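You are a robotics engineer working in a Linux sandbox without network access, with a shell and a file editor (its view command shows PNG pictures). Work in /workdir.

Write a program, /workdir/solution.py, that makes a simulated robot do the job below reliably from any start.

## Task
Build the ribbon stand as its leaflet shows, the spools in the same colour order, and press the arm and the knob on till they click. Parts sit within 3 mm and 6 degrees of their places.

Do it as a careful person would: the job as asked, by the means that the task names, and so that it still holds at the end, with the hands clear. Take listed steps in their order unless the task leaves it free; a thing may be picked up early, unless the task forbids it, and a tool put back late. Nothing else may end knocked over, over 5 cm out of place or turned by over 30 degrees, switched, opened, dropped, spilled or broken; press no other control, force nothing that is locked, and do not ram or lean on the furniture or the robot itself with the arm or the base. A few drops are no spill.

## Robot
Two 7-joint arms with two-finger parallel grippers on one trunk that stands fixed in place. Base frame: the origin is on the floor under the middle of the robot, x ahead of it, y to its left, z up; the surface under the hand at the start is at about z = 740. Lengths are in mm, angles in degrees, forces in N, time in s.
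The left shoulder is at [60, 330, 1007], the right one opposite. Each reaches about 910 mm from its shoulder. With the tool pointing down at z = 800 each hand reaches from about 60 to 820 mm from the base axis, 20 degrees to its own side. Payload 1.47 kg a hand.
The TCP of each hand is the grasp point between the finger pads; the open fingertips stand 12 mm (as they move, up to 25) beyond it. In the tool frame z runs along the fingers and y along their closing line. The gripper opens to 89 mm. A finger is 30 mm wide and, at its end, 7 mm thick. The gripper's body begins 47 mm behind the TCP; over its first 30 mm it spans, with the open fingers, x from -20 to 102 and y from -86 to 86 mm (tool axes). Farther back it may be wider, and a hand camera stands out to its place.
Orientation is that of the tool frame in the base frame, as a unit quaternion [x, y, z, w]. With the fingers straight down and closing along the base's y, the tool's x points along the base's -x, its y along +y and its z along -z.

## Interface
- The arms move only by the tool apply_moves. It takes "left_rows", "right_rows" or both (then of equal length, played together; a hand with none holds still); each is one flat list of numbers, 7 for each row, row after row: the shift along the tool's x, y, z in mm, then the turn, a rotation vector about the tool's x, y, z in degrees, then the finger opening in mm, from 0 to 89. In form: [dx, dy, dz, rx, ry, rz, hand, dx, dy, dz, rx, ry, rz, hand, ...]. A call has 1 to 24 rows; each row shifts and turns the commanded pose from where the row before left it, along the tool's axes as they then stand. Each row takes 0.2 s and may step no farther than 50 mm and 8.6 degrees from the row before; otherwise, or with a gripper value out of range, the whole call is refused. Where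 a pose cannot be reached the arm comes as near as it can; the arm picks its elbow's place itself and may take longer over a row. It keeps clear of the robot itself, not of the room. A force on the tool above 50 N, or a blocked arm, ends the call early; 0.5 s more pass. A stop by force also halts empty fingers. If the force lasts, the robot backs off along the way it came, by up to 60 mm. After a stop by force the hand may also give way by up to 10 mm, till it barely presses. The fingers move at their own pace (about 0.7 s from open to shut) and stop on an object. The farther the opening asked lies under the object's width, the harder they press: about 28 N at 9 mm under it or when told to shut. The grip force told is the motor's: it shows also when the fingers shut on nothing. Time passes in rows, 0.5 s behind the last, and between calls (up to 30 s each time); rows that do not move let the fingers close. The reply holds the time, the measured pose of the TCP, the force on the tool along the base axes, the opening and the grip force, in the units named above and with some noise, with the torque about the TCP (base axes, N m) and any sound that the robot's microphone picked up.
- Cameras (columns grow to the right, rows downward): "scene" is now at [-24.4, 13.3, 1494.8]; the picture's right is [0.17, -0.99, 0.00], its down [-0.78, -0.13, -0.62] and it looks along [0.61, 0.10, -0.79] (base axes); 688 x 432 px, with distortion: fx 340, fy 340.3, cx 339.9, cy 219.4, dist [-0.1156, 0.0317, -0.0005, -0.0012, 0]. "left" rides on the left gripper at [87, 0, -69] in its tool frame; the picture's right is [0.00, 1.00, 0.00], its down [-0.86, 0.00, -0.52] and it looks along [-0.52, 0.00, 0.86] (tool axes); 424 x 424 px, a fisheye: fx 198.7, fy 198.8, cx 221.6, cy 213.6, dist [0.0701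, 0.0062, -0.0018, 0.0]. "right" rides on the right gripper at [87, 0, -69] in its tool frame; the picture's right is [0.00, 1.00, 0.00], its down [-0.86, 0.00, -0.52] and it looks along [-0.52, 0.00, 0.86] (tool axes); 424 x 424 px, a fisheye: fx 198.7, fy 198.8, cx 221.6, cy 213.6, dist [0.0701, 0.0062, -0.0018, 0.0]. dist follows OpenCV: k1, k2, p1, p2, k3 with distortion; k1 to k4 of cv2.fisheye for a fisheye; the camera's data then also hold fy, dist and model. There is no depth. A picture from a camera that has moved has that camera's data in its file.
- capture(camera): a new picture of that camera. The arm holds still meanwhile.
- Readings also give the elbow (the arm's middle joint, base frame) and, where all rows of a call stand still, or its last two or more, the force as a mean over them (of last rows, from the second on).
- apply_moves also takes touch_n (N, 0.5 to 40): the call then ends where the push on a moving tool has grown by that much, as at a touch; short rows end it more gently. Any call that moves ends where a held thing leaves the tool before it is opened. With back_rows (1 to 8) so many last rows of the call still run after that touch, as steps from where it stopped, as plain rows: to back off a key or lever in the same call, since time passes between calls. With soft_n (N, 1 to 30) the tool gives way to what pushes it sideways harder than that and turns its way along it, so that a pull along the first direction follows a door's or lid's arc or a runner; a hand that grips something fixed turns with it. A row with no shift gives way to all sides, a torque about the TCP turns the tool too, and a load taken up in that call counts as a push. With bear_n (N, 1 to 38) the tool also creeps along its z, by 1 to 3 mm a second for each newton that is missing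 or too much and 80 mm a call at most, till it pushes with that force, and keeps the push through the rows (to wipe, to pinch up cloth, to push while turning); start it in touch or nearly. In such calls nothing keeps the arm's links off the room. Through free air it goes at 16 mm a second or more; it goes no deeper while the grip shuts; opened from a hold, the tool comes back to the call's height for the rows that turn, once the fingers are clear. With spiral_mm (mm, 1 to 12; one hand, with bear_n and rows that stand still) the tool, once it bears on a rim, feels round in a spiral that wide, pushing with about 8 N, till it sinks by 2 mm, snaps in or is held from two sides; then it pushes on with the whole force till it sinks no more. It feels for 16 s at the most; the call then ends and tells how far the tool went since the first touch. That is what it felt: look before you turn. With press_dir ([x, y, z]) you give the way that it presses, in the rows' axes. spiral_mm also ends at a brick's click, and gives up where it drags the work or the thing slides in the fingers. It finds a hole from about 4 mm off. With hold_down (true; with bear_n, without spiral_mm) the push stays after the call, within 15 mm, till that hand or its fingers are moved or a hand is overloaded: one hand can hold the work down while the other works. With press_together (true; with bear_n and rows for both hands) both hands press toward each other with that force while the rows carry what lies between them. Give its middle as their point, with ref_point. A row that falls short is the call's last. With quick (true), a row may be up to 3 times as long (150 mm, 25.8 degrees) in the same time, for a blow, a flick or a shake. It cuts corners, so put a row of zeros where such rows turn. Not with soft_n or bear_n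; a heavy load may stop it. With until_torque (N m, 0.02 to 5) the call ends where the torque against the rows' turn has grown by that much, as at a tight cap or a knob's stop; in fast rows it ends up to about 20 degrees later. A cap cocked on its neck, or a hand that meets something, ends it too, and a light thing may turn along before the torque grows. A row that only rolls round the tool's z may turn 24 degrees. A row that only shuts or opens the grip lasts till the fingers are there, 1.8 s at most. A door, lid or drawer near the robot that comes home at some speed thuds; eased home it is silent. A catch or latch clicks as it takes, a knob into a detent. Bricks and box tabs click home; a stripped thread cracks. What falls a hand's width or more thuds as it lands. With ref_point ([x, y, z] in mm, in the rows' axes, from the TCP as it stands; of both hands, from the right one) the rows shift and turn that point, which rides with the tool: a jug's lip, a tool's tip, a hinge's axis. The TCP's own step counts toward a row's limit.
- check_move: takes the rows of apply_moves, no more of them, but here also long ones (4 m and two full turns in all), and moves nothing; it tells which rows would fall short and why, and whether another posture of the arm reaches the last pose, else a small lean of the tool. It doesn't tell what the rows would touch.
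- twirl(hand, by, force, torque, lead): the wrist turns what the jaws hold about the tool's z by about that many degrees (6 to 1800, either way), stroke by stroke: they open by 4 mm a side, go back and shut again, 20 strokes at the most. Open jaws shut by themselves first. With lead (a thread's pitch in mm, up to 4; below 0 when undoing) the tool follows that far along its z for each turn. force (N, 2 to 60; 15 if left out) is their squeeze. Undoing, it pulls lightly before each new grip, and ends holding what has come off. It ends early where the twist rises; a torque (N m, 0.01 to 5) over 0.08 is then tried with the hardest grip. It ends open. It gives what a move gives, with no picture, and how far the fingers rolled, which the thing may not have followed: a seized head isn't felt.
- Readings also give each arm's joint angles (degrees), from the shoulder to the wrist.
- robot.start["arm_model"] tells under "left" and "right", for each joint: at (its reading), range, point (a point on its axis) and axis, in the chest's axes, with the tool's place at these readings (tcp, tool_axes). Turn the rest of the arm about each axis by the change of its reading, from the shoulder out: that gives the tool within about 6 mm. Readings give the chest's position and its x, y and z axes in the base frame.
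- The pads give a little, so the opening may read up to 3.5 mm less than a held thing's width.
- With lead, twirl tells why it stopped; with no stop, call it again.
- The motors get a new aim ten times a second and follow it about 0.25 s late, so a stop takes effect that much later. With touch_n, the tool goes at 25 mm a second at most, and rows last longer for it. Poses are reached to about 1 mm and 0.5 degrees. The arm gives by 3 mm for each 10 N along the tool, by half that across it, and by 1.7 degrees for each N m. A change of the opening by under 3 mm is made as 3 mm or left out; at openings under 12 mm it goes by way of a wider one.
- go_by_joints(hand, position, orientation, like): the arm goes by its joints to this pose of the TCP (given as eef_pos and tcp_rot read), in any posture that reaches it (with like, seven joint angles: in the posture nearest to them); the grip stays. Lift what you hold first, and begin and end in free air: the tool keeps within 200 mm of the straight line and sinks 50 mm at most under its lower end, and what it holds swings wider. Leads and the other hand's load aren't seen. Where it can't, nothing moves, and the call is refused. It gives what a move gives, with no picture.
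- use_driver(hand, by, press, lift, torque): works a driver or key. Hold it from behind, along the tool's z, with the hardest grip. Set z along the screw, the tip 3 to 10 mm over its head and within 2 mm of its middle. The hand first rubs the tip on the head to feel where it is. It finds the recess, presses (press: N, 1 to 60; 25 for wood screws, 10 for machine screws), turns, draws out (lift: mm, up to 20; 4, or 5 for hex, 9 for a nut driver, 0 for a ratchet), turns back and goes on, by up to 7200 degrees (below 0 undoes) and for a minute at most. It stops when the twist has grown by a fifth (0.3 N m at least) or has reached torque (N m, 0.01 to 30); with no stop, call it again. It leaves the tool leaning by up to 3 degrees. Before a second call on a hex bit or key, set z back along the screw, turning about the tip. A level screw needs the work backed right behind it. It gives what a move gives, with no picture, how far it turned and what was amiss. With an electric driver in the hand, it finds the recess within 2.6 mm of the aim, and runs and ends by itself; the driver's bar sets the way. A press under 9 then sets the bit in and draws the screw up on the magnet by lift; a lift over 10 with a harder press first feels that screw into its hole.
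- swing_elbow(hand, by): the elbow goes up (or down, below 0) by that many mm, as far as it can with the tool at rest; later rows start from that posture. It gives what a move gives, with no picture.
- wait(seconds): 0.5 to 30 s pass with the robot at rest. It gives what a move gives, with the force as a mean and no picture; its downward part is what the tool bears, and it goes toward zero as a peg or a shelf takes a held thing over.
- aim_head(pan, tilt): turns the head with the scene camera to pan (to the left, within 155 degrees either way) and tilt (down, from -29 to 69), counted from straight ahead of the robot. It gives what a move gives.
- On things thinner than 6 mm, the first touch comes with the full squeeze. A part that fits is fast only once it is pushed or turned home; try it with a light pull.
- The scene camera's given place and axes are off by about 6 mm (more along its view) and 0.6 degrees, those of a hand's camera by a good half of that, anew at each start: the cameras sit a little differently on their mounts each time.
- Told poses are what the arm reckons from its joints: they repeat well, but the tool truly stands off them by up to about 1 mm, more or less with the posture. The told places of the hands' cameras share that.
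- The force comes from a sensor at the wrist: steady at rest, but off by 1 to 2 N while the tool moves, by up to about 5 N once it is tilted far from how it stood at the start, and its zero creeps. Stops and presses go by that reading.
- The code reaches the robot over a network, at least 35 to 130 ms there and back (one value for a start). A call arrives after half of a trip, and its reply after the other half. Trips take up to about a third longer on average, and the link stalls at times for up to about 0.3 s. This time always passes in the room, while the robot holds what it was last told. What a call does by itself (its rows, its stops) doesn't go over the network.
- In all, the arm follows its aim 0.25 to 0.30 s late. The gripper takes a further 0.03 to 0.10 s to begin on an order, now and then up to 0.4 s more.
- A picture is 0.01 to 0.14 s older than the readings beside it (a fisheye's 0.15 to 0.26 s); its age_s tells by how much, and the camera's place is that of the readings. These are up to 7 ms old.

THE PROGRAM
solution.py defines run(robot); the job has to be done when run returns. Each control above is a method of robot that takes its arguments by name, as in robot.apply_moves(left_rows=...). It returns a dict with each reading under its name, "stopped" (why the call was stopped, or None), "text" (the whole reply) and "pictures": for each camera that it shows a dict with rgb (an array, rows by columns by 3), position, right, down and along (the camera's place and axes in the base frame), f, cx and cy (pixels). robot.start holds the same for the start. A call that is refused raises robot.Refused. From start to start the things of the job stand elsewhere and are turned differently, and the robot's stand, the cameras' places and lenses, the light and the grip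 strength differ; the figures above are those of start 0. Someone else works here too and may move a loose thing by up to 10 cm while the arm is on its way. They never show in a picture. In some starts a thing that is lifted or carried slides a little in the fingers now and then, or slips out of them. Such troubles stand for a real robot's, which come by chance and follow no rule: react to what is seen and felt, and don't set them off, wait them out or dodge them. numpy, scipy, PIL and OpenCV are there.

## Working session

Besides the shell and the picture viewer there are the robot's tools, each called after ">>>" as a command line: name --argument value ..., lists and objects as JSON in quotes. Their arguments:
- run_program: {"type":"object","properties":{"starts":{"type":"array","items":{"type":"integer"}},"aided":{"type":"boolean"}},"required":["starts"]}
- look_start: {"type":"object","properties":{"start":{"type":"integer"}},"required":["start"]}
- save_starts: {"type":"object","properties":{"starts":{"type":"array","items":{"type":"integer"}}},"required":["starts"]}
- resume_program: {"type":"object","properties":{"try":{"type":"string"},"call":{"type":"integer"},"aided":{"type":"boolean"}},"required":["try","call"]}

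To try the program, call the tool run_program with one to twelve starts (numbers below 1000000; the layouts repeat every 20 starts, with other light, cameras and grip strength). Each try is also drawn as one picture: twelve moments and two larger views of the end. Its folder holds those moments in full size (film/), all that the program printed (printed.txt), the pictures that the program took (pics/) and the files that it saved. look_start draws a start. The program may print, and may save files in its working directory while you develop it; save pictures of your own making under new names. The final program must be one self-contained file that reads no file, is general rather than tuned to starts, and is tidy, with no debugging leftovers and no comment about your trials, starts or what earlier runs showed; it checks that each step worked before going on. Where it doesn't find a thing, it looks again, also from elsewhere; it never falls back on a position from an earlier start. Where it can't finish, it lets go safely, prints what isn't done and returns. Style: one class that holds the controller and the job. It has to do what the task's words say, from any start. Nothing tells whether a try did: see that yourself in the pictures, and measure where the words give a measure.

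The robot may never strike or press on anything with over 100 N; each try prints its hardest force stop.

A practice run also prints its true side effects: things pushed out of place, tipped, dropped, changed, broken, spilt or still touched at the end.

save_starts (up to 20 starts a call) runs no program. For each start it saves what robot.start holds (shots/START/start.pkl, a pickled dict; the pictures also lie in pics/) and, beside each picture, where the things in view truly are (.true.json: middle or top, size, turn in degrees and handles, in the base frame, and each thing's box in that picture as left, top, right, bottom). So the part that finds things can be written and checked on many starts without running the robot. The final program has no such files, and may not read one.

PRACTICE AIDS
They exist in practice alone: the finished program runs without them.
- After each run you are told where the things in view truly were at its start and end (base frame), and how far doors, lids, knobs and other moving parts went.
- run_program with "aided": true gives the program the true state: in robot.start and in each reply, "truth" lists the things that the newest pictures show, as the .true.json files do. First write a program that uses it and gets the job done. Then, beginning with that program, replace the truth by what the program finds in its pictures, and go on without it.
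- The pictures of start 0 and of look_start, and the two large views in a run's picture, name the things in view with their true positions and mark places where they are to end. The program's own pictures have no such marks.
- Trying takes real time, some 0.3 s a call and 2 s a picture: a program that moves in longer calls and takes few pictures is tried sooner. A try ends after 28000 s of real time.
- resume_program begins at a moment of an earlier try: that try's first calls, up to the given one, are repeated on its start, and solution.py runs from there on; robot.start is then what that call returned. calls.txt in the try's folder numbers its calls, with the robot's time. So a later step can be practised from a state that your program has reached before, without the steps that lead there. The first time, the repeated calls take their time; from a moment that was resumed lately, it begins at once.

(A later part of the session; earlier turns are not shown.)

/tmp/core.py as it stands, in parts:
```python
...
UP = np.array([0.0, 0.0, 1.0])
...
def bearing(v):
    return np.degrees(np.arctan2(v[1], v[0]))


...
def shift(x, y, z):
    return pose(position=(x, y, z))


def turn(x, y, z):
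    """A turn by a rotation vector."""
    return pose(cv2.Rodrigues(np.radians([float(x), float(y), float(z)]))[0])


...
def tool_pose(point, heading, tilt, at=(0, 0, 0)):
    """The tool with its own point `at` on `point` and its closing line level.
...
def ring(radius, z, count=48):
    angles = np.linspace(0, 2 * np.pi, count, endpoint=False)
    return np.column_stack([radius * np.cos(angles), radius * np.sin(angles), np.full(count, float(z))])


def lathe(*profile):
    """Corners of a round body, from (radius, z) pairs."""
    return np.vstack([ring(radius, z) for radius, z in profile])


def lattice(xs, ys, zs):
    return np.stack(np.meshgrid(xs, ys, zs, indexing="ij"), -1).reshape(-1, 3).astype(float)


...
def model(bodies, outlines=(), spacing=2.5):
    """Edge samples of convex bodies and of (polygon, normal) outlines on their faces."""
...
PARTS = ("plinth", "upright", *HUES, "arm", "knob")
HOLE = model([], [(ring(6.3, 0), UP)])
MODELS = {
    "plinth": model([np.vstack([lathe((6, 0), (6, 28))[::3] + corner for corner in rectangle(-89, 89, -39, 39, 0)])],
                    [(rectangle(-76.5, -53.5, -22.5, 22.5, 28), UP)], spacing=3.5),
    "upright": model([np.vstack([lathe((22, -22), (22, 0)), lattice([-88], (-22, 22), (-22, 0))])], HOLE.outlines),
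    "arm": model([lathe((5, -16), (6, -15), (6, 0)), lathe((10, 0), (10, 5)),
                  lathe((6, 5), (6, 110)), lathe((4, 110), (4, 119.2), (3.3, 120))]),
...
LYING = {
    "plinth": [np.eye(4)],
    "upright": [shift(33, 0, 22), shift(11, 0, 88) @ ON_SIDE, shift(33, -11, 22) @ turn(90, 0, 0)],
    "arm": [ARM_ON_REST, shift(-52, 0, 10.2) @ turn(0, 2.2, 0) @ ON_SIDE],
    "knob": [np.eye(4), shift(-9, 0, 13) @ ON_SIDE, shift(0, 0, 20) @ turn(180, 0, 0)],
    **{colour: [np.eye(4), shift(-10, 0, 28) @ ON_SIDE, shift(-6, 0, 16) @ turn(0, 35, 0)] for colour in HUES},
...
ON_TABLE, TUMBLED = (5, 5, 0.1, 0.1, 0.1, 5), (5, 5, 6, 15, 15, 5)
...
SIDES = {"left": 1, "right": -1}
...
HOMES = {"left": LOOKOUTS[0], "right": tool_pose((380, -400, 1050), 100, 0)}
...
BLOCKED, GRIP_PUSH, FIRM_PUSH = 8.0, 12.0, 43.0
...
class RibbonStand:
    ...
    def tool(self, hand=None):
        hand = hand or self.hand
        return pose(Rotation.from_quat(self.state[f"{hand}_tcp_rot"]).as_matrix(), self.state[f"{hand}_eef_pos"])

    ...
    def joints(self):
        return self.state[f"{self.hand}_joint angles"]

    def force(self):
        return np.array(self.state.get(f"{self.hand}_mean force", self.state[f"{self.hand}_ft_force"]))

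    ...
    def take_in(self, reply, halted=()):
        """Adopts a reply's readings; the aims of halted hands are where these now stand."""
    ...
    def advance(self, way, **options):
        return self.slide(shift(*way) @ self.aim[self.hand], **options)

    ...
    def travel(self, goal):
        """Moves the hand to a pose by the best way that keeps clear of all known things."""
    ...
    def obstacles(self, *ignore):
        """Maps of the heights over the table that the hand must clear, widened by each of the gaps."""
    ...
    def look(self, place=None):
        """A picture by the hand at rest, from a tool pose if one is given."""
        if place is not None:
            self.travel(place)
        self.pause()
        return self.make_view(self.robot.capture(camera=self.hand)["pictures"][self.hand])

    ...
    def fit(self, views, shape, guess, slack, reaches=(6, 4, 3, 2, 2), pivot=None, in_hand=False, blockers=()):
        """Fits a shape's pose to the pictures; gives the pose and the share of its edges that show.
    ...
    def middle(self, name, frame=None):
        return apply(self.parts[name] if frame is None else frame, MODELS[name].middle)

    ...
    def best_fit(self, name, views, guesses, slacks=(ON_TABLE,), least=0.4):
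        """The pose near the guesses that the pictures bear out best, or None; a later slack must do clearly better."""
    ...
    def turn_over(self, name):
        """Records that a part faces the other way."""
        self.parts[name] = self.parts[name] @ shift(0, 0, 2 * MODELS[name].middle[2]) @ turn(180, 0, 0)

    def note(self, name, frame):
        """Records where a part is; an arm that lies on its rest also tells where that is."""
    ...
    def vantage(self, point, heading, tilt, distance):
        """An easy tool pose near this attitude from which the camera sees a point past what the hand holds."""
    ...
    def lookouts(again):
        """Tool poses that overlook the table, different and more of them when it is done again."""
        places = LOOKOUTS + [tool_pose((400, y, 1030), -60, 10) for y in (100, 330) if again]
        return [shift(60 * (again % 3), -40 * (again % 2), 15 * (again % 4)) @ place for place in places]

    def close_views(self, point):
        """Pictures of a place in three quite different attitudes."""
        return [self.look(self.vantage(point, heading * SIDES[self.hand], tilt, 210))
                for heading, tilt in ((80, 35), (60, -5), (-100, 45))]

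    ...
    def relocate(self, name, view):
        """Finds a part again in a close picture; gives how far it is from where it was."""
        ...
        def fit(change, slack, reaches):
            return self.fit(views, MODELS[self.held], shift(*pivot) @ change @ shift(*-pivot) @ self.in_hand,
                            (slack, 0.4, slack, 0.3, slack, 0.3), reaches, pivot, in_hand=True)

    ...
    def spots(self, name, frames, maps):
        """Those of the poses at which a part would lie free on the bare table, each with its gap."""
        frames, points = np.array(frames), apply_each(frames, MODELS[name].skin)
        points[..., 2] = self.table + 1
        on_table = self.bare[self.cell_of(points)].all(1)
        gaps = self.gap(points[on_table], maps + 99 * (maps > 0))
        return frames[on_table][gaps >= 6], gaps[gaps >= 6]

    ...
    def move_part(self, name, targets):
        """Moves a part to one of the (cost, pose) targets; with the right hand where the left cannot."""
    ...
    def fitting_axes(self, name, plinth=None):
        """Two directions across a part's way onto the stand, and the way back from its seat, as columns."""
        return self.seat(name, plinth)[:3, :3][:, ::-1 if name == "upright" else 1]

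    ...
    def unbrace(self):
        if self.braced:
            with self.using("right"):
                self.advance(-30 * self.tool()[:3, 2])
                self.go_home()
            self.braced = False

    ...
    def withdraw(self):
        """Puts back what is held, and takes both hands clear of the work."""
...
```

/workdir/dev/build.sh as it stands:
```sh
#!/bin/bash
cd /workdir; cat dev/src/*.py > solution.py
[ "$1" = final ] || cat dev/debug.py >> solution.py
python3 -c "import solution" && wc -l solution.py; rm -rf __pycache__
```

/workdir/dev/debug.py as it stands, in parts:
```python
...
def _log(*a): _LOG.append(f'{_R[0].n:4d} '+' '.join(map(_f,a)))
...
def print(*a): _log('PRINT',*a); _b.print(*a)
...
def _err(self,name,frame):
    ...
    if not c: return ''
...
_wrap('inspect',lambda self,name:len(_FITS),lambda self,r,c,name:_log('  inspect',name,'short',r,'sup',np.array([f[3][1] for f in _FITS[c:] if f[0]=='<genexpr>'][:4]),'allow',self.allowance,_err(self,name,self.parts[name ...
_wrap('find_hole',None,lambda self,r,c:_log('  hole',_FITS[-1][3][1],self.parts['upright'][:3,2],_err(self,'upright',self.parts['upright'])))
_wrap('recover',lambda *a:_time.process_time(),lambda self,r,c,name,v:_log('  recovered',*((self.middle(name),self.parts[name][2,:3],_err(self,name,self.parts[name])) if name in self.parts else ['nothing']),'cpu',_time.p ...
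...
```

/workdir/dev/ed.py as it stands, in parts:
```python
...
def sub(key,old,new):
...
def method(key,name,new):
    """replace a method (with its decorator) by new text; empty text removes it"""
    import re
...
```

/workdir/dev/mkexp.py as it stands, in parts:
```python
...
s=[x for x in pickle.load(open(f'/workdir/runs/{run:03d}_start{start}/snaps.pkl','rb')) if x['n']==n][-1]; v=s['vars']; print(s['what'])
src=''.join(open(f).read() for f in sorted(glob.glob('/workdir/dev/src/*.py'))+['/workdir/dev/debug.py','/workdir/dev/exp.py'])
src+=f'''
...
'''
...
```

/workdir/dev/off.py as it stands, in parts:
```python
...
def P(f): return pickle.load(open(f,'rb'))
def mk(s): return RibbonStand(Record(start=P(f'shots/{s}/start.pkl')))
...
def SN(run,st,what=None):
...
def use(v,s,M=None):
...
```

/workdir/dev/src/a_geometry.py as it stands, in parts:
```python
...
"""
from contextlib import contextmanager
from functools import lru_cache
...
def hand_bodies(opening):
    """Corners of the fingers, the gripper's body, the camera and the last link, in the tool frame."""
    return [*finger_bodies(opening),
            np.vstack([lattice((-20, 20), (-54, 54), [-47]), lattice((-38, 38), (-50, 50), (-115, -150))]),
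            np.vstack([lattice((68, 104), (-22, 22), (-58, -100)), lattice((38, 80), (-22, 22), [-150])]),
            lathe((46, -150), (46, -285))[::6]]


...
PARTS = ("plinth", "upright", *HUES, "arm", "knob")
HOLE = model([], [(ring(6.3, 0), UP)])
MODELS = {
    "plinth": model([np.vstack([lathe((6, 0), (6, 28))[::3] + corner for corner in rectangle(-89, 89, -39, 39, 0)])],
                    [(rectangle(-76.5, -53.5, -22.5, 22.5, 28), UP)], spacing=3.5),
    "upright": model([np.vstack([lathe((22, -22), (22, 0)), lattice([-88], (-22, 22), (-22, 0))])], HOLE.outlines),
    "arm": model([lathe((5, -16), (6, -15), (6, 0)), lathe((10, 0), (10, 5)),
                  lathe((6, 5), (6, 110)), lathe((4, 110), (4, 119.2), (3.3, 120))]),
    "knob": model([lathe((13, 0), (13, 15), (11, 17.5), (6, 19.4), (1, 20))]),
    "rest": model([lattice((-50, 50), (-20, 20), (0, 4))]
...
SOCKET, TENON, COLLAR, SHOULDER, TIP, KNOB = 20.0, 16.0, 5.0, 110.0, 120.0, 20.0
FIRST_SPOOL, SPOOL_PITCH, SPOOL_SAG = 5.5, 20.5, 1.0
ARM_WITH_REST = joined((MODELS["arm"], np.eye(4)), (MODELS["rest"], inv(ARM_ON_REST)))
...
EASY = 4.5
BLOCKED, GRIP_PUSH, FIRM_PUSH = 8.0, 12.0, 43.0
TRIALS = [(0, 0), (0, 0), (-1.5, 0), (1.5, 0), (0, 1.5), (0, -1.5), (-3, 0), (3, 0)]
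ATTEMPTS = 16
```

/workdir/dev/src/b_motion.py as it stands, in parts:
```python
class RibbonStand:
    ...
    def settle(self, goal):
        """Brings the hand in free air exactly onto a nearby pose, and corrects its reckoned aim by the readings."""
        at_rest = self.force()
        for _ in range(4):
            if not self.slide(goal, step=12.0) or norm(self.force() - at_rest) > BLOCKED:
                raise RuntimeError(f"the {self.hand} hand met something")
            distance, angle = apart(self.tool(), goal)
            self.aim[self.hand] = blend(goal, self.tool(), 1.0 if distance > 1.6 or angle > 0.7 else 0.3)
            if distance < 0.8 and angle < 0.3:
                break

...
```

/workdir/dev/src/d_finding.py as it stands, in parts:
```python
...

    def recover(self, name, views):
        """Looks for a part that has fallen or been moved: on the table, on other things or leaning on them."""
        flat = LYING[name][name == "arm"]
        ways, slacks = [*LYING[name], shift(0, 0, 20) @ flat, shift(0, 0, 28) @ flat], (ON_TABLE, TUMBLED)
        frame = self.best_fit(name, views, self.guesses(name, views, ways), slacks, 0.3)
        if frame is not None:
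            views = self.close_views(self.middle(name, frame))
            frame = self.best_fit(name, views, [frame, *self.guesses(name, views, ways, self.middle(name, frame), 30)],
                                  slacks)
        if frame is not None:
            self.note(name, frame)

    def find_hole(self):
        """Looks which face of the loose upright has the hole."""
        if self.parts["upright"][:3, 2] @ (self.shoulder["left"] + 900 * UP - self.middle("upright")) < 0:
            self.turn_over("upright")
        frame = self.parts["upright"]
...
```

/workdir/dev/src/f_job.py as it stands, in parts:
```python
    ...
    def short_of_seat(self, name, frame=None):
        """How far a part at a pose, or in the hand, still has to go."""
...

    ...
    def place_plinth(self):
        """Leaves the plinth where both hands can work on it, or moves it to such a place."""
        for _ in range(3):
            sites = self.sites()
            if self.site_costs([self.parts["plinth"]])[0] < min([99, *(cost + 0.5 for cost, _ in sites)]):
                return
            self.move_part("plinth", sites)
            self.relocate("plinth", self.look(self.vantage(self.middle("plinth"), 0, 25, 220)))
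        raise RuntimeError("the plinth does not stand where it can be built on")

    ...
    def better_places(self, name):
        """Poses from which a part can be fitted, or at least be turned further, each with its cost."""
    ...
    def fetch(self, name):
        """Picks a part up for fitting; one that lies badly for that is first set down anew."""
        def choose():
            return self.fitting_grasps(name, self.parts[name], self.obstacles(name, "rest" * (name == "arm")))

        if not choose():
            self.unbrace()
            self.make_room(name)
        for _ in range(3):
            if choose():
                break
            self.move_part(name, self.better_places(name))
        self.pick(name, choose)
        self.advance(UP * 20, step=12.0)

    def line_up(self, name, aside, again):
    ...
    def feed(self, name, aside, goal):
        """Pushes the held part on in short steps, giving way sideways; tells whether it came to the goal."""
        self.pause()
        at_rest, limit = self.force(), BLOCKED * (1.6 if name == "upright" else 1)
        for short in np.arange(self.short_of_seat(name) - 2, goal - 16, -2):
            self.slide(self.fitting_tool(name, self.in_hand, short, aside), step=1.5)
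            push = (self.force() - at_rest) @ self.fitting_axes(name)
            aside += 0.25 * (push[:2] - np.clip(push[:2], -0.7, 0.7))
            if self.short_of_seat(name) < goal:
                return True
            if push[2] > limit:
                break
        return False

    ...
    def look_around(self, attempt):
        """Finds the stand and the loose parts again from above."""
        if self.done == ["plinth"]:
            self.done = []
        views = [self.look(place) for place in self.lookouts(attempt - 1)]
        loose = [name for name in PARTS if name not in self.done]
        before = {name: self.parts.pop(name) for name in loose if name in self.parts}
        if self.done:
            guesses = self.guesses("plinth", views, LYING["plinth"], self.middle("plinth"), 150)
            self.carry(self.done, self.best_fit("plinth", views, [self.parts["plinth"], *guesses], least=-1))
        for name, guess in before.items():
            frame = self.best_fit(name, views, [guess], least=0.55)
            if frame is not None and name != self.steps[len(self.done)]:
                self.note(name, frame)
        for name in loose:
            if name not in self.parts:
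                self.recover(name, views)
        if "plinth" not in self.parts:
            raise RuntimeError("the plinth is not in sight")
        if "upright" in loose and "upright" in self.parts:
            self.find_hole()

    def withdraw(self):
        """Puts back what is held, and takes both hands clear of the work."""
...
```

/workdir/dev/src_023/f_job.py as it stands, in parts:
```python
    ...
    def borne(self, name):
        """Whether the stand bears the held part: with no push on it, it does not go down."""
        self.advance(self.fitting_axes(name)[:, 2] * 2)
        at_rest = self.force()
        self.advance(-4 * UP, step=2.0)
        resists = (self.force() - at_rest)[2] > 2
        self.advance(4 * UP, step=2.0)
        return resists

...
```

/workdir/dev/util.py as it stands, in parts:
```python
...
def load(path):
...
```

```bash
cd /workdir && python3 - <<'E'
import glob,re,ast
import numpy as np
for f in sorted(glob.glob('runs/0[12]*/log.txt')):
    if int(f[5:8])<19 or '027_start14' in f: continue
    for l in open(f):
        m=re.match(r' *(\d+) +held (\[.*?\]) (\[.*?\]) (.*)',l)
        if m and (np.linalg.norm(ast.literal_eval(m[2]))>1.5 or np.linalg.norm(ast.literal_eval(m[3]))>2): print(f[5:-8],l.strip()[:150])
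E
cd dev; cat > t24.py <<'E'
from off import *
import off
profs=[((13,0),(13,15),(11,17.5),(6,19.4),(1,20)),((13,0),(13,11),(12,17),(6,19.3),(1,20)),((13,0),(12.8,10),(11.7,17),(6,19.3),(1,20))]
for run,st in [(25,8)]+[(27,s) for s in (9,10,13,14,15,16,17,18,19)]:
    v=mk(st); s=[x for x in SN(run,st,['measure_held']) if x['vars']['held']=='knob'][0]; out=[]
    for p in profs:
        MODELS['knob']=model([lathe(*p)]); use(v,s); h=v.in_hand; w=s['views'][-1]; ax=v.parts['plinth'][:3,0]
        t=[t for t in s['truth'] if 'knob' in t['name']][0]['centre']; e=lambda T:((v.middle('knob',w.tool@T)-t)@v.fitting_axes('knob'))[[0,2]].round(1)
        a,sa=v.fit([w],MODELS['knob'],h,(.7,.4,.7,.3,.7,.3),(3,2,2),UP*15,in_hand=True); b,sb=v.fit([w],MODELS['knob'],h,(5,.4,5,.3,5,.3),(9,6,4,3,2,2),UP*15,in_hand=True)
        out.append(f"{e(a)} {sa:.2f} {e(b)} {sb:.2f}")
    print(st,e(h),*out,sep=' | ')
E
python3 t24.py
```

```text
019_start11 38   held [-1.0, 0.19, -1.24] [-0.02, 0.5, 0.04] sup 0.11 0.11 w 43.90 upright err[0.7, 15.4, 3.3]t112
019_start11 86   held [3.59, -0.02, -2.58] [-0.06, 1.6, 0.0] sup 0.11 0.20 w 43.90 upright err[0.6, 13.9, 9.8]t110
023_start0 192   held [-1.06, 0.05, 0.13] [-0.01, -4.42, -0.2] sup 0.80 w 43.90 upright err[-0.4, -1.3, -0.0]t95
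023_start1 681   held [-0.27, 0.04, -4.28] [0.0, -0.2, 0.0] sup 0.82 w 25.90 knob err[0.1, -5.0, -0.0]t92
023_start11 131   held [-1.99, -0.01, -0.97] [0.03, -4.03, 0.04] sup 0.80 w 43.90 upright err[-0.4, -1.3, -1.9]t94
023_start5 692   held [0.37, 0.06, 20.15] [-0.0, -0.15, 0.0] sup 0.59 w 25.20 knob err[0.6, 8.1, 1.7]t121
023_start5 1016   held [-0.59, 0.23, -4.32] [0.03, -0.5, -0.0] sup 0.81 w 25.70 knob err[0.7, -5.1, 0.9]t92
023_start6 435   held [3.04, -0.07, 0.87] [0.03, -2.33, -0.01] sup 0.63 w 11.50 arm err[0.2, 0.2, -0.3]t95
023_start6 1952   held [-1.78, -0.11, 0.35] [0.03, 0.68, 0.01] sup 0.64 w 11.50 arm err[-0.4, 0.3, -0.4]t91
023_start6 2008   held [-5.07, 0.2, -2.38] [0.01, 0.21, -0.01] sup 0.62 w 11.50 arm err[-0.7, -1.7, -2.3]t91
023_start6 2040   held [-4.38, 0.0, 1.65] [0.06, 3.14, 0.01] sup 0.63 w 11.50 arm err[-0.5, 0.0, -1.3]t88
023_start6 2701   held [-3.81, 0.11, -1.79] [0.0, -0.25, -0.01] sup 0.65 w 11.50 arm err[-0.4, -2.1, -2.7]t91
025_start8 177   held [-2.36, 0.01, -1.72] [0.03, -2.51, 0.04] sup 0.82 w 44.00 upright err[0.2, -1.8, -3.3]t93
025_start8 304   held [0.8, -0.08, -1.84] [-0.09, -0.71, -0.0] sup 0.70 w 11.60 arm err[-0.5, -0.8, -2.1]t90
027_start10 637   held [-0.2, 0.06, -6.93] [0.01, -0.63, -0.0] sup 0.74 w 25.60 knob err[0.4, -6.8, 1.1]t92
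027_start15 377   held [-4.19, 0.06, -0.54] [-0.02, -0.45, 0.02] sup 0.85 w 44.10 upright err[-1.4, -1.5, -0.2]t91
027_start15 865   held [-0.87, -0.05, -5.04] [-0.01, 1.3, -0.0] sup 0.84 w 25.50 knob err[-1.3, -5.2, 0.7]t92
027_start16 675   held [-0.41, 0.14, -3.57] [0.01, 0.24, 0.0] sup 0.80 w 25.60 knob err[-0.5, -3.1, 0.0]t92
027_start18 140   held [-4.42, 0.0, 0.63] [-0.01, -1.33, 0.03] sup 0.78 w 44.00 upright err[-0.7, -1.1, -0.1]t91
027_start18 592   held [-0.19, -0.11, -6.44] [-0.02, -0.42, 0.0] sup 0.81 w 25.50 knob err[-0.5, -6.4, 0.1]t92
027_start19 642   held [-0.91, 0.07, -4.16] [0.01, 1.24, 0.01] sup 0.84 w 25.50 knob err[-0.2, -4.7, -0.4]t92
8 | [-1.6  0.1] | [-2.  -0.1] 0.80 [-1.9 -2.1] 0.82 | [-1.9  0.1] 0.83 [-1.9  1.1] 0.82 | [-1.6  0.1] 0.78 [-1.8  3.5] 0.83
9 | [-0.3 -0.4] | [-0.4 -0.6] 0.77 [-0.3 -2.8] 0.81 | [-0.3 -0.4] 0.81 [-0.3  0.3] 0.83 | [-0.1 -0.2] 0.73 [-0.2  2.7] 0.82
10 | [1.  0.9] | [0.3 0.7] 0.65 [ 0.3 -2.6] 0.73 | [0.4 0.9] 0.74 [0.4 0. ] 0.75 | [0.7 0.9] 0.73 [0.5 2.4] 0.75
13 | [ 0.5 -2. ] | [ 0.2 -2.2] 0.74 [ 0.2 -3.2] 0.78 | [ 0.4 -2. ] 0.79 [ 0.3 -0.4] 0.79 | [ 0.6 -1.9] 0.72 [0.5 1.5] 0.79
14 | [1.1 0.2] | [ 1. -0.] 0.76 [ 1.2 -2.4] 0.82 | [1.3 0.4] 0.81 [1.2 1.2] 0.82 | [1.4 0.5] 0.69 [1.3 3.9] 0.82
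15 | [1.1 0.2] | [ 0.4 -0.1] 0.75 [ 0.4 -3.3] 0.83 | [0.5 0.1] 0.84 [ 0.5 -0.2] 0.84 | [0.7 0.3] 0.80 [0.6 2.4] 0.85
16 | [0.6 0.8] | [0.2 0.6] 0.73 [ 0.3 -2.7] 0.80 | [0.3 0.8] 0.81 [0.3 0.3] 0.81 | [0.5 0.9] 0.76 [0.4 2.7] 0.80
17 | [-0.9  0.6] | [-0.6  0.6] 0.76 [-0.1 -3.3] 0.79 | [-0.3  0.7] 0.77 [-0.1  0.1] 0.80 | [-0.   0.7] 0.76 [0.1 2.5] 0.79
18 | [0.2 0.3] | [-0.4  0.2] 0.75 [-0.1 -4.2] 0.80 | [-0.1  0.2] 0.79 [-0.1 -1.3] 0.81 | [0.  0.3] 0.80 [-0.   1.4] 0.81
19 | [ 0.2 -0.4] | [-0.5 -0.7] 0.72 [-0.4 -3.4] 0.83 | [-0.3 -0.4] 0.84 [-0.4 -0. ] 0.84 | [-0.1 -0.3] 0.74 [-0.3  2.6] 0.83
```

```bash
cd /workdir; N=420 dev/S 27 9 10 13 15 16 17 18 19 | sed -E 's/ s0\.[0-9]+//g'
```

```text
## 9:53 move_part plinth|99 move_part upright|f|f|Iu 0.03|f|Ia 1.64|282 push_home arm|heard 22.3|Ia -0.06|f|Ir -0.13|f|Iy 0.15|f|Ig -0.70|f|Ib -0.23|f|Ip -1.08|f|heard 8.5|Ik 0.09|
## 10:54 move_part plinth|f|f|Iu -0.07|f|Ia 1.38|252 push_home arm|heard 17.2|Ia -0.23|f|Ir -0.49|f|Iy -0.32|f|Ig -0.92|536 fT[0.69,0]34.03|Ib -0.09|f|Ip -0.39|f|Ik 1.56|675 push_home knob|heard 17.2|Ik -0.21|
## 13:57 move_part plinth|80!held thing|80  plinth slipped out of the fingers.|152 move_part plinth|f|f|Iu -0.03|f|Ia 1.55|347 push_home arm|heard 17.2|Ia -0.18|f|Ir 0.03|f|Iy -0.33|519!held thing|519  green slipped out of the fingers.|f|Ig -0.94|703!held thing|703  blue slipped out of the fingers.|f|Ib -0.05|f|Ip -0.54|f|heard 10.5|Ik 0.67|
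## 15:51 move_part plinth|117!held thing|117  upright slipped out of the fingers.|248 move_part upright|f|f|Iu -0.06|f|Ia 1.80|483 push_home arm|heard 20|Ia -0.34|f|Ir -0.90|f|Iy -0.11|f|Ig -0.55|f|Ib 0.77|f|Ip -1.08|f|heard 14.8|Ik 0.50|
## 16:60 move_part plinth|f|f|Iu -0.07|f|Ia 2.30|256 push_home arm|heard 19.8|Ia -0.21|f|Ir -0.55|f|Iy 0.52|f|Ig -1.52|f|Ib -0.42|f|Ip -0.99|f|Ik 1.63|709 push_home knob|heard 14.4|Ik -0.08|
## 17:52 move_part plinth|f|f|Iu 0.00|f|heard 14.3|Ia -0.32|f|Ir 0.08|f|Iy 0.45|f|Ig -0.79|f|Ib 0.62|f|Ip -0.40|f|heard 12.3|Ik 0.54|
## 18:54 move_part plinth|f|f|Iu -0.01|f|heard 10.6|Ia -0.47|f|Ir -0.70|f|Iy -0.22|f|Ig -0.79|f|Ib 0.47|f|Ip -0.45|f|Ik 3.52|630 push_home knob|heard 12.7|Ik 1.67|
## 19:55 move_part plinth|f|f|Iu -0.06|f|Ia 2.20|251 push_home arm|heard 17.8|Ia -0.16|f|Ir -0.48|f|Iy -0.50|f|Ig -1.09|f|Ib -0.30|f|Ip -0.90|f|heard 0.5|Ik 0.29|
```

```bash
cd /workdir/dev && cat > t25.py <<'E'
from off import *
import sys
run,st=map(int,sys.argv[1:3]); C=P(f'runs/{run:03d}_start{st}/rec.pkl')[1]; last=None
for i,(n,k,r) in enumerate(C):
    T=r.get('truth',[]) if isinstance(r,dict) else []
    p=[t for t in T if 'plinth' in t['name']]; s=[t for t in T if 'spool' in t['name'] and t['centre'][2]>820]
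    if p and len(s)==5 and r['left_width']<50:
        ax=turn(0,0,p[0]['yaw'])[:3,0]; a=np.sort([(np.array(t['centre'])-p[0]['centre'])@ax for t in s])+36.2-20.5*np.arange(5)
        if last is None or abs(a-last).max()>1.3: print(i+1,a.round(1)); last=a
E
python3 t25.py 27 14 | head -12
```

```text
Traceback (most recent call last):
  File "/workdir/dev/t25.py", line 7, in <module>
    if p and len(s)==5 and r['left_width']<50:
                           ~^^^^^^^^^^^^^^
KeyError: 'left_width'
```

```bash
cd /workdir/dev && sed -i "s/r\['left_width'\]<50/r.get('left_width',0)<50/" t25.py && python3 t25.py 27 14 | head -12; cat ed.py
```

```text
589 [-0.5  0.4  0.3  1.2 70.8]
609 [-0.5  0.4 -0.7  0.2 -0.1]
671 [-2.4 -1.6 -1.5 -0.6 -1.1]
684 [0.7 0.6 0.5 0.4 0.1]
1382 [-0.3 -0.6 -0.7 -1.  -1.1]
1396 [ 0.7  1.4  0.3  0.  -0.1]
1404 [-0.3 -0.6 -0.7 -0.8 -1.1]
1418 [ 0.7  1.4  0.3  0.2 -0.1]
1426 [-1.3 -0.4 -0.5 -0.8 -0.9]
1427 [ 0.7  0.4  0.3  0.2 -0.1]
1521 [-1.3 -0.4 -0.5 -0.8 -0.9]
1522 [ 0.7  1.6  0.3  0.2 -0.1]
import glob
def _file(key): return glob.glob(f'/workdir/dev/src/{key}_*.py')[0] if len(key)==1 else key
def sub(key,old,new):
    p=_file(key); s=open(p).read(); assert s.count(old)==1,(s.count(old),old); open(p,'w').write(s.replace(old,new))
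def method(key,name,new):
    """replace a method (with its decorator) by new text; empty text removes it"""
    import re
    p=_file(key); s=open(p).read()
    m=re.search(r'(    @staticmethod\n)?    def '+name+r'\(.*?\n(?=\n    def |\n    @|\n    # ---|\n\ndef |\Z)',s,re.S); assert m,name
    open(p,'w').write(s[:m.start()]+new.lstrip('\n')+s[m.end()+(0 if new else 1):])
```

```bash
cd /workdir/dev && python3 t25.py 27 14 | awk -F'[][]' '{split($2,a," "); if (a[2]>2.5) {print; n++} if(n>=2) exit}'; python3 - <<'E'
from ed import *
sub('a','''HOLE = model([], [(ring(6.3, 0), UP)])
''','')
sub('a','''    "upright": model([np.vstack([lathe((22, -22), (22, 0)), lattice([-88], (-22, 22), (-22, 0))])], HOLE.outlines),''',
'''    "upright": model([np.vstack([lathe((22, -22), (22, 0)), lattice([-88], (-22, 22), (-22, 0))])],
                     [(ring(6.3, 0), UP)]),''')
sub('a','''model([lathe((13, 0), (13, 15), (11, 17.5), (6, 19.4), (1, 20))]),''','''model([lathe((13, 0), (13, 11), (12, 17), (6, 19.3), (1, 20))], [(ring(4.8, 0), -UP)]),''')
sub('a','''    """Corners of the fingers, the gripper's body, the camera and the last link, in the tool frame."""''','''    """Corners of the fingers, the gripper's body, the box on it, the camera and the last link, in the tool frame."""''')
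sub('a','''            np.vstack([lattice((68, 104)''','''            lattice((-56, -32), (-21, 21), (-76, -116)),
            np.vstack([lattice((68, 104)''')
sub('a','''BLOCKED, GRIP_PUSH, FIRM_PUSH = 8.0, 12.0, 43.0
''','''BLOCKED, GRIP_PUSH, FIRM_PUSH = 8.0, 12.0, 43.0
FEED_LIMITS = {"upright": 13.0, "knob": 4.0}
''')
sub('f','''        at_rest, limit = self.force(), BLOCKED * (1.6 if name == "upright" else 1)
''','''        at_rest = self.force()
''')
sub('f','''            if self.short_of_seat(name) < goal:
                return True
            if push[2] > limit:
                break
''','''            if push[2] > FEED_LIMITS.get(name, BLOCKED) and self.short_of_seat(name) > goal - 2:
                break
            if self.short_of_seat(name) < goal:
                return True
''')
method('d','recover','''
    def recover(self, name, views):
        """Looks for a part that has fallen or been moved: on the table, on other things or leaning on them."""
        flat = LYING[name][name == "arm"]
        ways, slacks = [*LYING[name], shift(0, 0, 20) @ flat, shift(0, 0, 28) @ flat], (ON_TABLE, TUMBLED)
        rough = self.best_fit(name, views, self.guesses(name, views, ways), slacks, 0.3)
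        searches = [] if rough is None else [([rough], self.middle(name, rough), 30)]
        if self.done:
            searches.append(([], self.middle("plinth"), 120))
        for guesses, centre, radius in searches:
            views = self.close_views(centre)
            frame = self.best_fit(name, views, guesses + self.guesses(name, views, ways, centre, radius), slacks)
            if frame is not None:
                self.note(name, frame)
                return
''')
method('d','find_hole','''
    def find_hole(self, name):
        """Looks which side of the loose upright or knob has the hole."""
        hole = model([], MODELS[name].outlines)
        outward = self.parts[name][:3, :3] @ hole.first[0]
        if outward @ (self.shoulder["left"] + 900 * UP - self.middle(name)) < 0:
            self.turn_over(name)
            outward = -outward
        heading, tilt = (0, 25) if outward[2] > 0.7 else (bearing(-outward), 65)
        view = self.look(self.vantage(self.parts[name][:3, 3], heading, tilt, 160))
        self.relocate(name, view)
        if self.fit([view], hole, self.parts[name], (1, 1, 1, 0.1, 0.1, 0.1), (3, 2, 2))[1] < 0.35:
            self.turn_over(name)
''')
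sub('f','''            self.move_part(name, self.better_places(name))
        self.pick''','''            self.move_part(name, self.better_places(name))
            if name == "knob":
                self.find_hole(name)
        self.pick''')
sub('f','''        for _ in range(3):
            if choose():''','''        for _ in range(4):
            if choose():''')
sub('f','''        if "upright" in loose and "upright" in self.parts:
            self.find_hole()
''','''        for name in ("upright", "knob"):
            if name in loose and name in self.parts and name in lost:
                self.find_hole(name)
        if self.done[3:] and current in self.parts:
            del self.parts[self.done.pop()]
''')
sub('f','''        loose = [name for name in PARTS if name not in self.done]
''','''        loose, current = [name for name in PARTS if name not in self.done], self.steps[len(self.done)]
''')
sub('f','''            if frame is not None and name != self.steps[len(self.done)]:
                self.note(name, frame)
        for name in loose:
            if name not in self.parts:
                self.recover(name, views)
        if "plinth" not in self.parts:
            raise RuntimeError("the plinth is not in sight")
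        for name in ("upright", "knob"):
            if name in loose and name in self.parts and name in lost:
                self.find_hole(name)
''','''            if frame is not None and name != current:
                self.note(name, frame)
        for name in loose:
            if name not in self.parts:
                self.recover(name, views)
                if name in ("upright", "knob") and name in self.parts:
                    self.find_hole(name)
        if "plinth" not in self.parts:
            raise RuntimeError("the plinth is not in sight")
''')
sub('/workdir/dev/debug.py',"lambda self,r,c:_log('  hole',_FITS[-1][3][1],self.parts['upright'][:3,2],_err(self,'upright',self.parts['upright'])))","lambda self,r,c,n:_log('  hole',_FITS[-1][3][1],self.parts[n][:3,2],_err(self,n,self.parts[n])))")
E
grep -n "def look_around" -A28 src/f_job.py
```

```text
2773 [0.5 2.6 2.3 1.2 1.1]
2838 [1.5 2.6 2.5 2.2 2.1]
345:    def look_around(self, attempt):
346-        """Finds the stand and the loose parts again from above."""
347-        if self.done == ["plinth"]:
348-            self.done = []
349-        views = [self.look(place) for place in self.lookouts(attempt - 1)]
350-        loose, current = [name for name in PARTS if name not in self.done], self.steps[len(self.done)]
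351-        before = {name: self.parts.pop(name) for name in loose if name in self.parts}
352-        if self.done:
353-            guesses = self.guesses("plinth", views, LYING["plinth"], self.middle("plinth"), 150)
354-            self.carry(self.done, self.best_fit("plinth", views, [self.parts["plinth"], *guesses], least=-1))
355-        for name, guess in before.items():
356-            frame = self.best_fit(name, views, [guess], least=0.55)
357-            if frame is not None and name != current:
358-                self.note(name, frame)
359-        for name in loose:
360-            if name not in self.parts:
361-                self.recover(name, views)
362-                if name in ("upright", "knob") and name in self.parts:
363-                    self.find_hole(name)
364-        if "plinth" not in self.parts:
365-            raise RuntimeError("the plinth is not in sight")
366-        if self.done[3:] and current in self.parts:
367-            del self.parts[self.done.pop()]
368-
369-    def withdraw(self):
370-        """Puts back what is held, and takes both hands clear of the work."""
371-        self.take_in(self.robot.wait(seconds=0.5), SIDES)
372-        self.unbrace()
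373-        if self.held:
```

```bash
cd /workdir && python3 - <<'E'
import glob,re,pickle
import numpy as np
print(pickle.load(open('shots/0/start.pkl','rb'))['arm_model']['left']['range'])
for f in sorted(glob.glob('runs/02[57]*/rec.pkl')):
    C=pickle.load(open(f,'rb'))[1][:1000]; R=[r for n,k,r in C if isinstance(r,dict) and 'left_joint angles' in r]
    J=np.array([r['left_joint angles'] for r in R]); E=np.array([r['left_elbow'] for r in R])
    print(f[5:-8],'j1',J[:,0].min(),J[:,0].max(),'mirrored',round((abs(J[:,2])>100).mean(),2),'elbow',E[:,2].min(),'checks',sum('check:' in l for l in open(f[:-7]+'log.txt')),'swings',sum(n=='swing_elbow' for n,k,r in C),'gbj',sum(n=='go_by_joints' for n,k,r in C))
E
```

```text
[[-175.0, 175.0], [-116.0, 118.0], [-175.0, 175.0], [-3.0, 181.0], [-175.0, 175.0], [-95.0, 178.0], [-175.0, 175.0]]
025_start8 j1 -156.3 69.2 mirrored 0.84 elbow 1118.0 checks 0 swings 16 gbj 0
027_start10 j1 -92.3 102.0 mirrored 0.0 elbow 1156.0 checks 0 swings 6 gbj 0
027_start13 j1 -71.8 76.4 mirrored 0.0 elbow 1131.0 checks 0 swings 9 gbj 0
027_start14 j1 -174.1 -11.7 mirrored 0.97 elbow 1080.0 checks 0 swings 27 gbj 0
027_start15 j1 -65.7 98.3 mirrored 0.01 elbow 1171.1 checks 0 swings 11 gbj 0
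027_start16 j1 -49.4 92.8 mirrored 0.0 elbow 1113.1 checks 0 swings 4 gbj 0
027_start17 j1 -58.7 73.3 mirrored 0.0 elbow 1102.0 checks 0 swings 6 gbj 0
027_start18 j1 -76.2 74.1 mirrored 0.0 elbow 1081.1 checks 0 swings 4 gbj 0
027_start19 j1 -175.1 -5.4 mirrored 0.96 elbow 1074.8 checks 0 swings 17 gbj 0
027_start9 j1 -174.9 -3.0 mirrored 0.96 elbow 1150.0 checks 0 swings 14 gbj 0
```

```bash
cd /workdir/dev && python3 - <<'E'
from ed import *
method('b','go_home','''
    def unfold(self):
        """Brings the arm by its joints into its plainest posture, high above the table."""
        home = tool_pose((480, 330 * SIDES[self.hand], 1130), 0, 0)
        self.advance((home[:3, 3] - self.tool()[:3, 3]) * [0.3, 0.3, 1])
        with suppress(self.robot.Refused):
            self.take_in(self.robot.go_by_joints(
                hand=self.hand, position=home[:3, 3].tolist(), like=[0, 0, 0, 110, 0, 90, 0],
                orientation=Rotation.from_matrix(home[:3, :3]).as_quat().tolist()), [self.hand])

    def go_home(self):
        """Lifts the hand and takes it to its place of rest above the table."""
        self.advance(UP * max(0.0, self.table + 170 - self.tool()[2, 3]), touch_n=12.0)
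        try:
            self.travel(HOMES[self.hand])
        except RuntimeError:
            self.unfold()
''')
sub('a','from contextlib import contextmanager','from contextlib import contextmanager, suppress')
sub('f','''            self.done = []
        views = [self.look(place) for place in self.lookouts(attempt - 1)]''','''            self.done = []
        if abs(self.joints()[2]) > 100:
            self.unfold()
        views = [self.look(place) for place in self.lookouts(attempt - 1)]''')
E
cp exp.py exp_mess.py; cat > exp.py <<'E'
def experiment(j):
    def put(name,L):
        m=j.middle(name); F,g=j.spots(name,[shift(m[0]+a,m[1]+b,j.table)@turn(0,0,c)@L for a,b,c in lattice(range(-90,91,30),range(-90,91,30),range(0,360,30))],j.obstacles(name))
        j.move_part(name,[(15/x,f) for f,x in zip(F,g)])
    try:
        j.unbrace(); put('knob',LYING['knob'][1]); j.find_hole('knob'); put('knob',LYING['knob'][2])
    except RuntimeError as e: print('mess failed',e)
    j.parts.pop('knob',None); j.withdraw(); j._run()
E
cat t16.py | head -30; timeout 500 python3 t16.py 1 0 4 2>&1 | tail -30 | cut -c1-160; cd ..; python3 dev/mkexp.py 27 14 616
```

```text
__name__='x'; exec(open('/workdir/dev/fake.py').read())
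import copy,collections
rng=np.random.default_rng(int(sys.argv[1]))
FL=lambda n:shift(0,0,2*MODELS[n].middle[2])@turn(180,0,0)
cases={'upright':[('down',LYING['upright'][0]@FL('upright')),('side',LYING['upright'][2]),('up',LYING['upright'][0])],'arm':[('table',LYING['arm'][1])],
 'green':[('rim',LYING['red'][1]),('flat',np.eye(4)),('lean',shift(0,0,16.1)@turn(0,35,0)),('plinth',shift(0,0,28))],'knob':[('side',LYING['knob'][1]),('dome',LYING['knob'][2]),('plinth',shift(0,0,28)@LYING['knob'][1])]}
res=collections.defaultdict(list)
for st in map(int,sys.argv[2:]):
    v=world(st)
    for n in v.steps:
        for tag,L in cases.get(n,[]):
            w=copy.deepcopy(v); w.log=[]
            while True:
                a,b=v.middle(n),apply(v.parts['plinth'],(150,0,0)); p=a+(b-a)*rng.random()+rng.normal(0,50,3)
                if tag=='plinth': p=apply(v.parts['plinth'],(rng.uniform(55,85),rng.uniform(-20,20),0))
                T=shift(p[0],p[1],v.table)@turn(0,0,rng.uniform(0,360))@L
                if tag=='plinth' or len(w.spots(n,[T],w.obstacles(n))[0]): break
            w.parts[n]=T; t=time.time()
            try: w.withdraw(); w.build(n); res[n,tag].append(sum('MOVE' in x for x in w.log))
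            except RuntimeError as e: res[n,tag].append('F'); print(st,n,tag,T[:2,3].round(),round(bearing(T[:3,2*(abs(T[2,2])<.9 and n!='upright')])),w.log,e,round(time.time()-t),flush=True)
        v.build(n)
print(dict(res))
0 knob side [575. 178.] -118 ['MOVEl:k', 'MOVEl:k', 'MOVEl:k', 'MOVEl:k'] the knob could not be picked up 17
0 knob dome [535. 121.] 88 ['MOVEl:k', 'MOVEl:k', 'MOVEl:k', 'MOVEl:k'] the knob could not be picked up 17
0 knob plinth [607.  28.] 135 [] there is no way to move the knob 2
4 arm table [522. -46.] 63 [] there is no way to move the arm 1
4 knob side [537. 139.] -136 ['MOVEl:k', 'MOVEl:k', 'MOVEl:k', 'k:0.6,14/31', 'MOVEl:k'] the knob could not be picked up 18
4 knob dome [530. 168.] -133 ['MOVEl:k', 'MOVEl:k', 'MOVEl:k', 'MOVEl:k'] the knob could not be picked up 18
4 knob plinth [596. -13.] -111 ['MOVEl:k', 'MOVEl:k', 'MOVEl:k', 'MOVEl:k'] the knob could not be picked up 15
{('upright', 'down'): [1, 1], ('upright', 'side'): [1, 1], ('upright', 'up'): [0, 1], ('arm', 'table'): [0, 'F'], ('green', 'rim'): [1, 1], ('green', 'flat'): [
build
```

```bash
cd /workdir/dev && grep -n "def \|class " fake.py | cut -c1-150 | head -30; sed -i '2a RibbonStand.find_hole=lambda self,name:None' t16.py; timeout 550 python3 t16.py 1 0 4 5 2>&1 | tail -30 | cut -c1-420
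```

```text
3:class FakeRobot:
4:    class Refused(Exception): pass
5:    def __init__(s,start):
8:    def roll(s,h): return tool_angles(s.T[h])[0]-bearing(s.T[h][:3,3]-[60,330*SIDES[h],0])
9:    def apply_moves(s,**k):
17:    def wait(s,**k): return s.apply_moves()
18:    def check_move(s,**k): return {}
19:class Fake(RibbonStand):
20:    def look(s,p=None):
22:    def fit(s,v,shape,guess,*a,**k): return guess,1.
23:    def likeness(s,*a): return 1.
24:    def calibrate(s,*a): pass
25:    def grasp(s,*a):
27:    def press(s,limit): s.clicked=limit>20
28:    def move_part(s,name,t):
30:    def routes(s,goal):
36:def world(st):
0 knob plinth [607.  28.] 135 [] there is no way to move the knob 2
4 arm table [522. -46.] 63 [] there is no way to move the arm 1
5 knob plinth [594. 116.] -132 [] there is no way to move the knob 2
{('upright', 'down'): [1, 1, 1], ('upright', 'side'): [1, 1, 1], ('upright', 'up'): [0, 1, 0], ('arm', 'table'): [0, 'F', 0], ('green', 'rim'): [1, 1, 1], ('green', 'flat'): [0, 0, 0], ('green', 'lean'): [1, 1, 1], ('green', 'plinth'): [0, 0, 0], ('knob', 'side'): [1, 1, 1], ('knob', 'dome'): [2, 2, 2], ('knob', 'plinth'): ['F', 2, 'F']}
```

>>> resume_program --try "027_start14" --call 616 --aided true

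```text
start 14: the program ran to its end; ended at 1361 s after 458 calls; force stops 0; side effects: none; picture: runs/029_start14/film.png
truly, at the start (base frame, mm): ribbon stand plinth middle [633.0, -55.0, 754.0], turned -65.0 degrees; ribbon stand upright middle [624.0, 133.0, 751.0], turned -160.0 degrees; satin ribbon spool middle [557.0, 456.0, 750.0], turned 119.0 degrees; satin ribbon spool middle [667.0, 418.0, 750.0], turned -154.0 degrees; satin ribbon spool middle [682.0, 234.0, 750.0], turned -147.0 degrees; satin ribbon spool middle [518.0, 348.0, 750.0], turned -48.0 degrees; satin ribbon spool middle [572.0, 223.0, 750.0], turned 81.0 degrees; ribbon stand arm middle [492.0, -33.0, 760.0], turned -18.0 degrees; ribbon stand knob middle [649.0, 345.0, 750.0], turned -154.0 degrees; dowel rest middle [491.0, -39.0, 750.0], turned -108.0 degrees; pressure cup middle [532.0, -205.0, 747.0], turned -90.0 degrees; waxer thumb nut middle [532.0, -285.0, 747.0], turned -90.0 degrees
truly, at the end (base frame, mm): ribbon stand plinth middle [625.0, -28.0, 754.0], turned 80.0 degrees; ribbon stand upright middle [614.0, -91.0, 803.0], turned -107.0 degrees; satin ribbon spool middle [619.0, -64.0, 834.0], turned 172.0 degrees; satin ribbon spool middle [623.0, -42.0, 833.0], turned 168.0 degrees; satin ribbon spool middle [627.0, -22.0, 832.0], turned 168.0 degrees; satin ribbon spool middle [630.0, -2.0, 832.0], turned -8.0 degrees; satin ribbon spool middle [634.0, 18.0, 831.0], turned -175.0 degrees; ribbon stand knob middle [638.0, 40.0, 832.0], turned 170.0 degrees; worn wax ring middle [532.0, -365.0, 748.0], turned -90.0 degrees; scrap tray middle [542.0, -495.0, 753.0], turned -90.0 degrees; waxer thumb nut middle [532.0, -285.0, 747.0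], turned -90.0 degrees; pressure cup middle [532.0, -205.0, 747.0], turned -90.0 degrees; new wax ring middle [642.0, -435.0, 748.0], turned -90.0 degrees
The ribbon stand is built.
done ['plinth', 'upright', 'arm', 'red', 'yellow', 'green', 'blue', 'purple', 'knob'] calls 458 cpu 56
```

```bash
cd /workdir; bash dev/build.sh; dev/L 29 14 'hole|recovered|feed|held|inspect|Trouble|REFUSED|!|picked' | cut -c1-140 | head -30; python3 - <<'E'
import pickle
C=pickle.load(open('/workdir/runs/029_start14/rec.pkl','rb'))[1]
for i,(n,k,r) in enumerate(C):
    if n=='go_by_joints': print(i,C[i-1][2]['left_joint angles'],C[i-1][2]['time_s'],r if isinstance(r,str) else (r['left_joint angles'],r['time_s'],r['left_eef_pos'],r['stopped']))
E
```

```text
1639 solution.py
 30 picked knob (-75,-20,9) 1.85 w 25.20 sup 0.70 0.58 [-4.92,0.39,34.57] knob err[-1,3.1,14.1]t0
 48 hole 0.00 [-0.47,0.88,-0] knob err[0.9,-0.9,0.1]t88
 71 picked knob (180,-20,9) 4.30 w 26.00 sup 0.73 0.69 [0.35,0.59,18.87] knob err[-1.9,1.3,14.4]t88
 168 recovered [705.98,435.09,750.11] [0,-0,-1] knob err[-1,2.1,0.1]t180 cpu 13.79
 177 hole 0.80 [-0,0,-1] knob err[-1.5,1.7,0.1]t180
 187 inspect purple short -0.74 sup [0.63] allow 2.25 purple err[0.1,1.5,-0.7]t92
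 206 picked knob (-60,60,0) 22.62 w 26.00 sup 0.79 0.66 [0.37,0.58,16.42] knob err[-1.7,1.3,13.8]t180
 234 hole 0.72 [0.17,-0.99,0] knob err[-0.7,2.5,0.1]t88
 256 picked knob (0,-20,9) 3.44 w 26.00 sup 0.73 0.61 [-17.57,0.24,25.82] knob err[-1.1,1.2,14]t88
 281 hole 0.00 [0,-0,1] knob err[0.1,2.2,0.1]t0
 299 picked knob (80,49,0) 0.55 w 26.00 sup 0.74 0.64 [-17.77,0.03,26.17] knob err[-1.2,1.9,12.9]t0
 311 held [0.26,0.37,-0.01] [0.04,-0.05,0.01] sup 0.76 w 26.00 knob err[0.6,-0.1,-0.1]t92
 332 held [0.25,0.17,0.13] [0.02,-0.05,0] sup 0.76 w 26.00 knob err[0.6,0.5,0.2]t93
 342 feed False [0.27,-0.14] 8.41 [0.8,6.8,0.8]
 354 held [0.13,0.04,0.05] [0,-0.03,0] sup 0.83 w 26.00 knob err[0.6,0.5,1.2]t92
 367 feed False [0.63,-0.27] 6.38 [0.1,6.3,1.3]
 385 held [-0,0,0.05] [0,-0,0] sup 0.84 w 26.00 knob err[0.3,0.2,1.1]t93
 396 feed False [-1.49,-0.12] 7.70 [0.8,5.4,-0.3]
 408 held [-0.04,-0.03,0.09] [-0,0,-0] sup 0.85 w 26.00 knob err[0.5,0.6,1.1]t93
 417 feed True [1.5,0] 2.98 [0.8,0.8,-0.8]
 425 ! apply_moves None snap [643.1,59.2,839.6] 26.00
 435 inspect knob short -1.19 sup [0.79] allow 2.77 knob err[1,2.1,-2.2]t92
102 [-144.3, 41.8, 152.4, 129.6, -24.9, 64.9, 16.6] 900.9 ([-0.5, -10.2, 0.6, 101.2, -0.2, 89.0, 0.1], 905.0, [479.8, 330.0, 1129.6], None)
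```

```bash
cd /workdir/dev && python3 - <<'E'
from ed import *
sub('a','5.5, 20.5, 1.0','5.5, 20.5, 1.5')
sub('f','''        at_rest = self.force()
        for short in np.arange(self.short_of_seat(name) - 2, goal - 16, -2):''','''        at_rest, limit = self.force(), FEED_LIMITS.get(name, BLOCKED)
        for short in np.arange(self.short_of_seat(name) - 2, goal - 16, -min(2.0, limit / 4)):''')
sub('f','push[2] > FEED_LIMITS.get(name, BLOCKED) and','push[2] > limit and')
E
cd .. && bash dev/build.sh && cd dev && timeout 300 python3 fake.py 0 2 | tail -3 | cut -c1-200
```

```text
1639 solution.py
0 MOVEl:p MOVEl:u r:3.2,235/295 y:3.0,112/207 g:3.0,255/346 b:3.0,184/273 p:3.0,230/327 k:3.0,229/320 9 s
2 MOVEl:p MOVEl:u r:2.6,0/166 y:3.0,239/363 g:2.8,186/275 b:2.9,318/407 p:4.5,0/351 k:2.8,228/325 9 s
```

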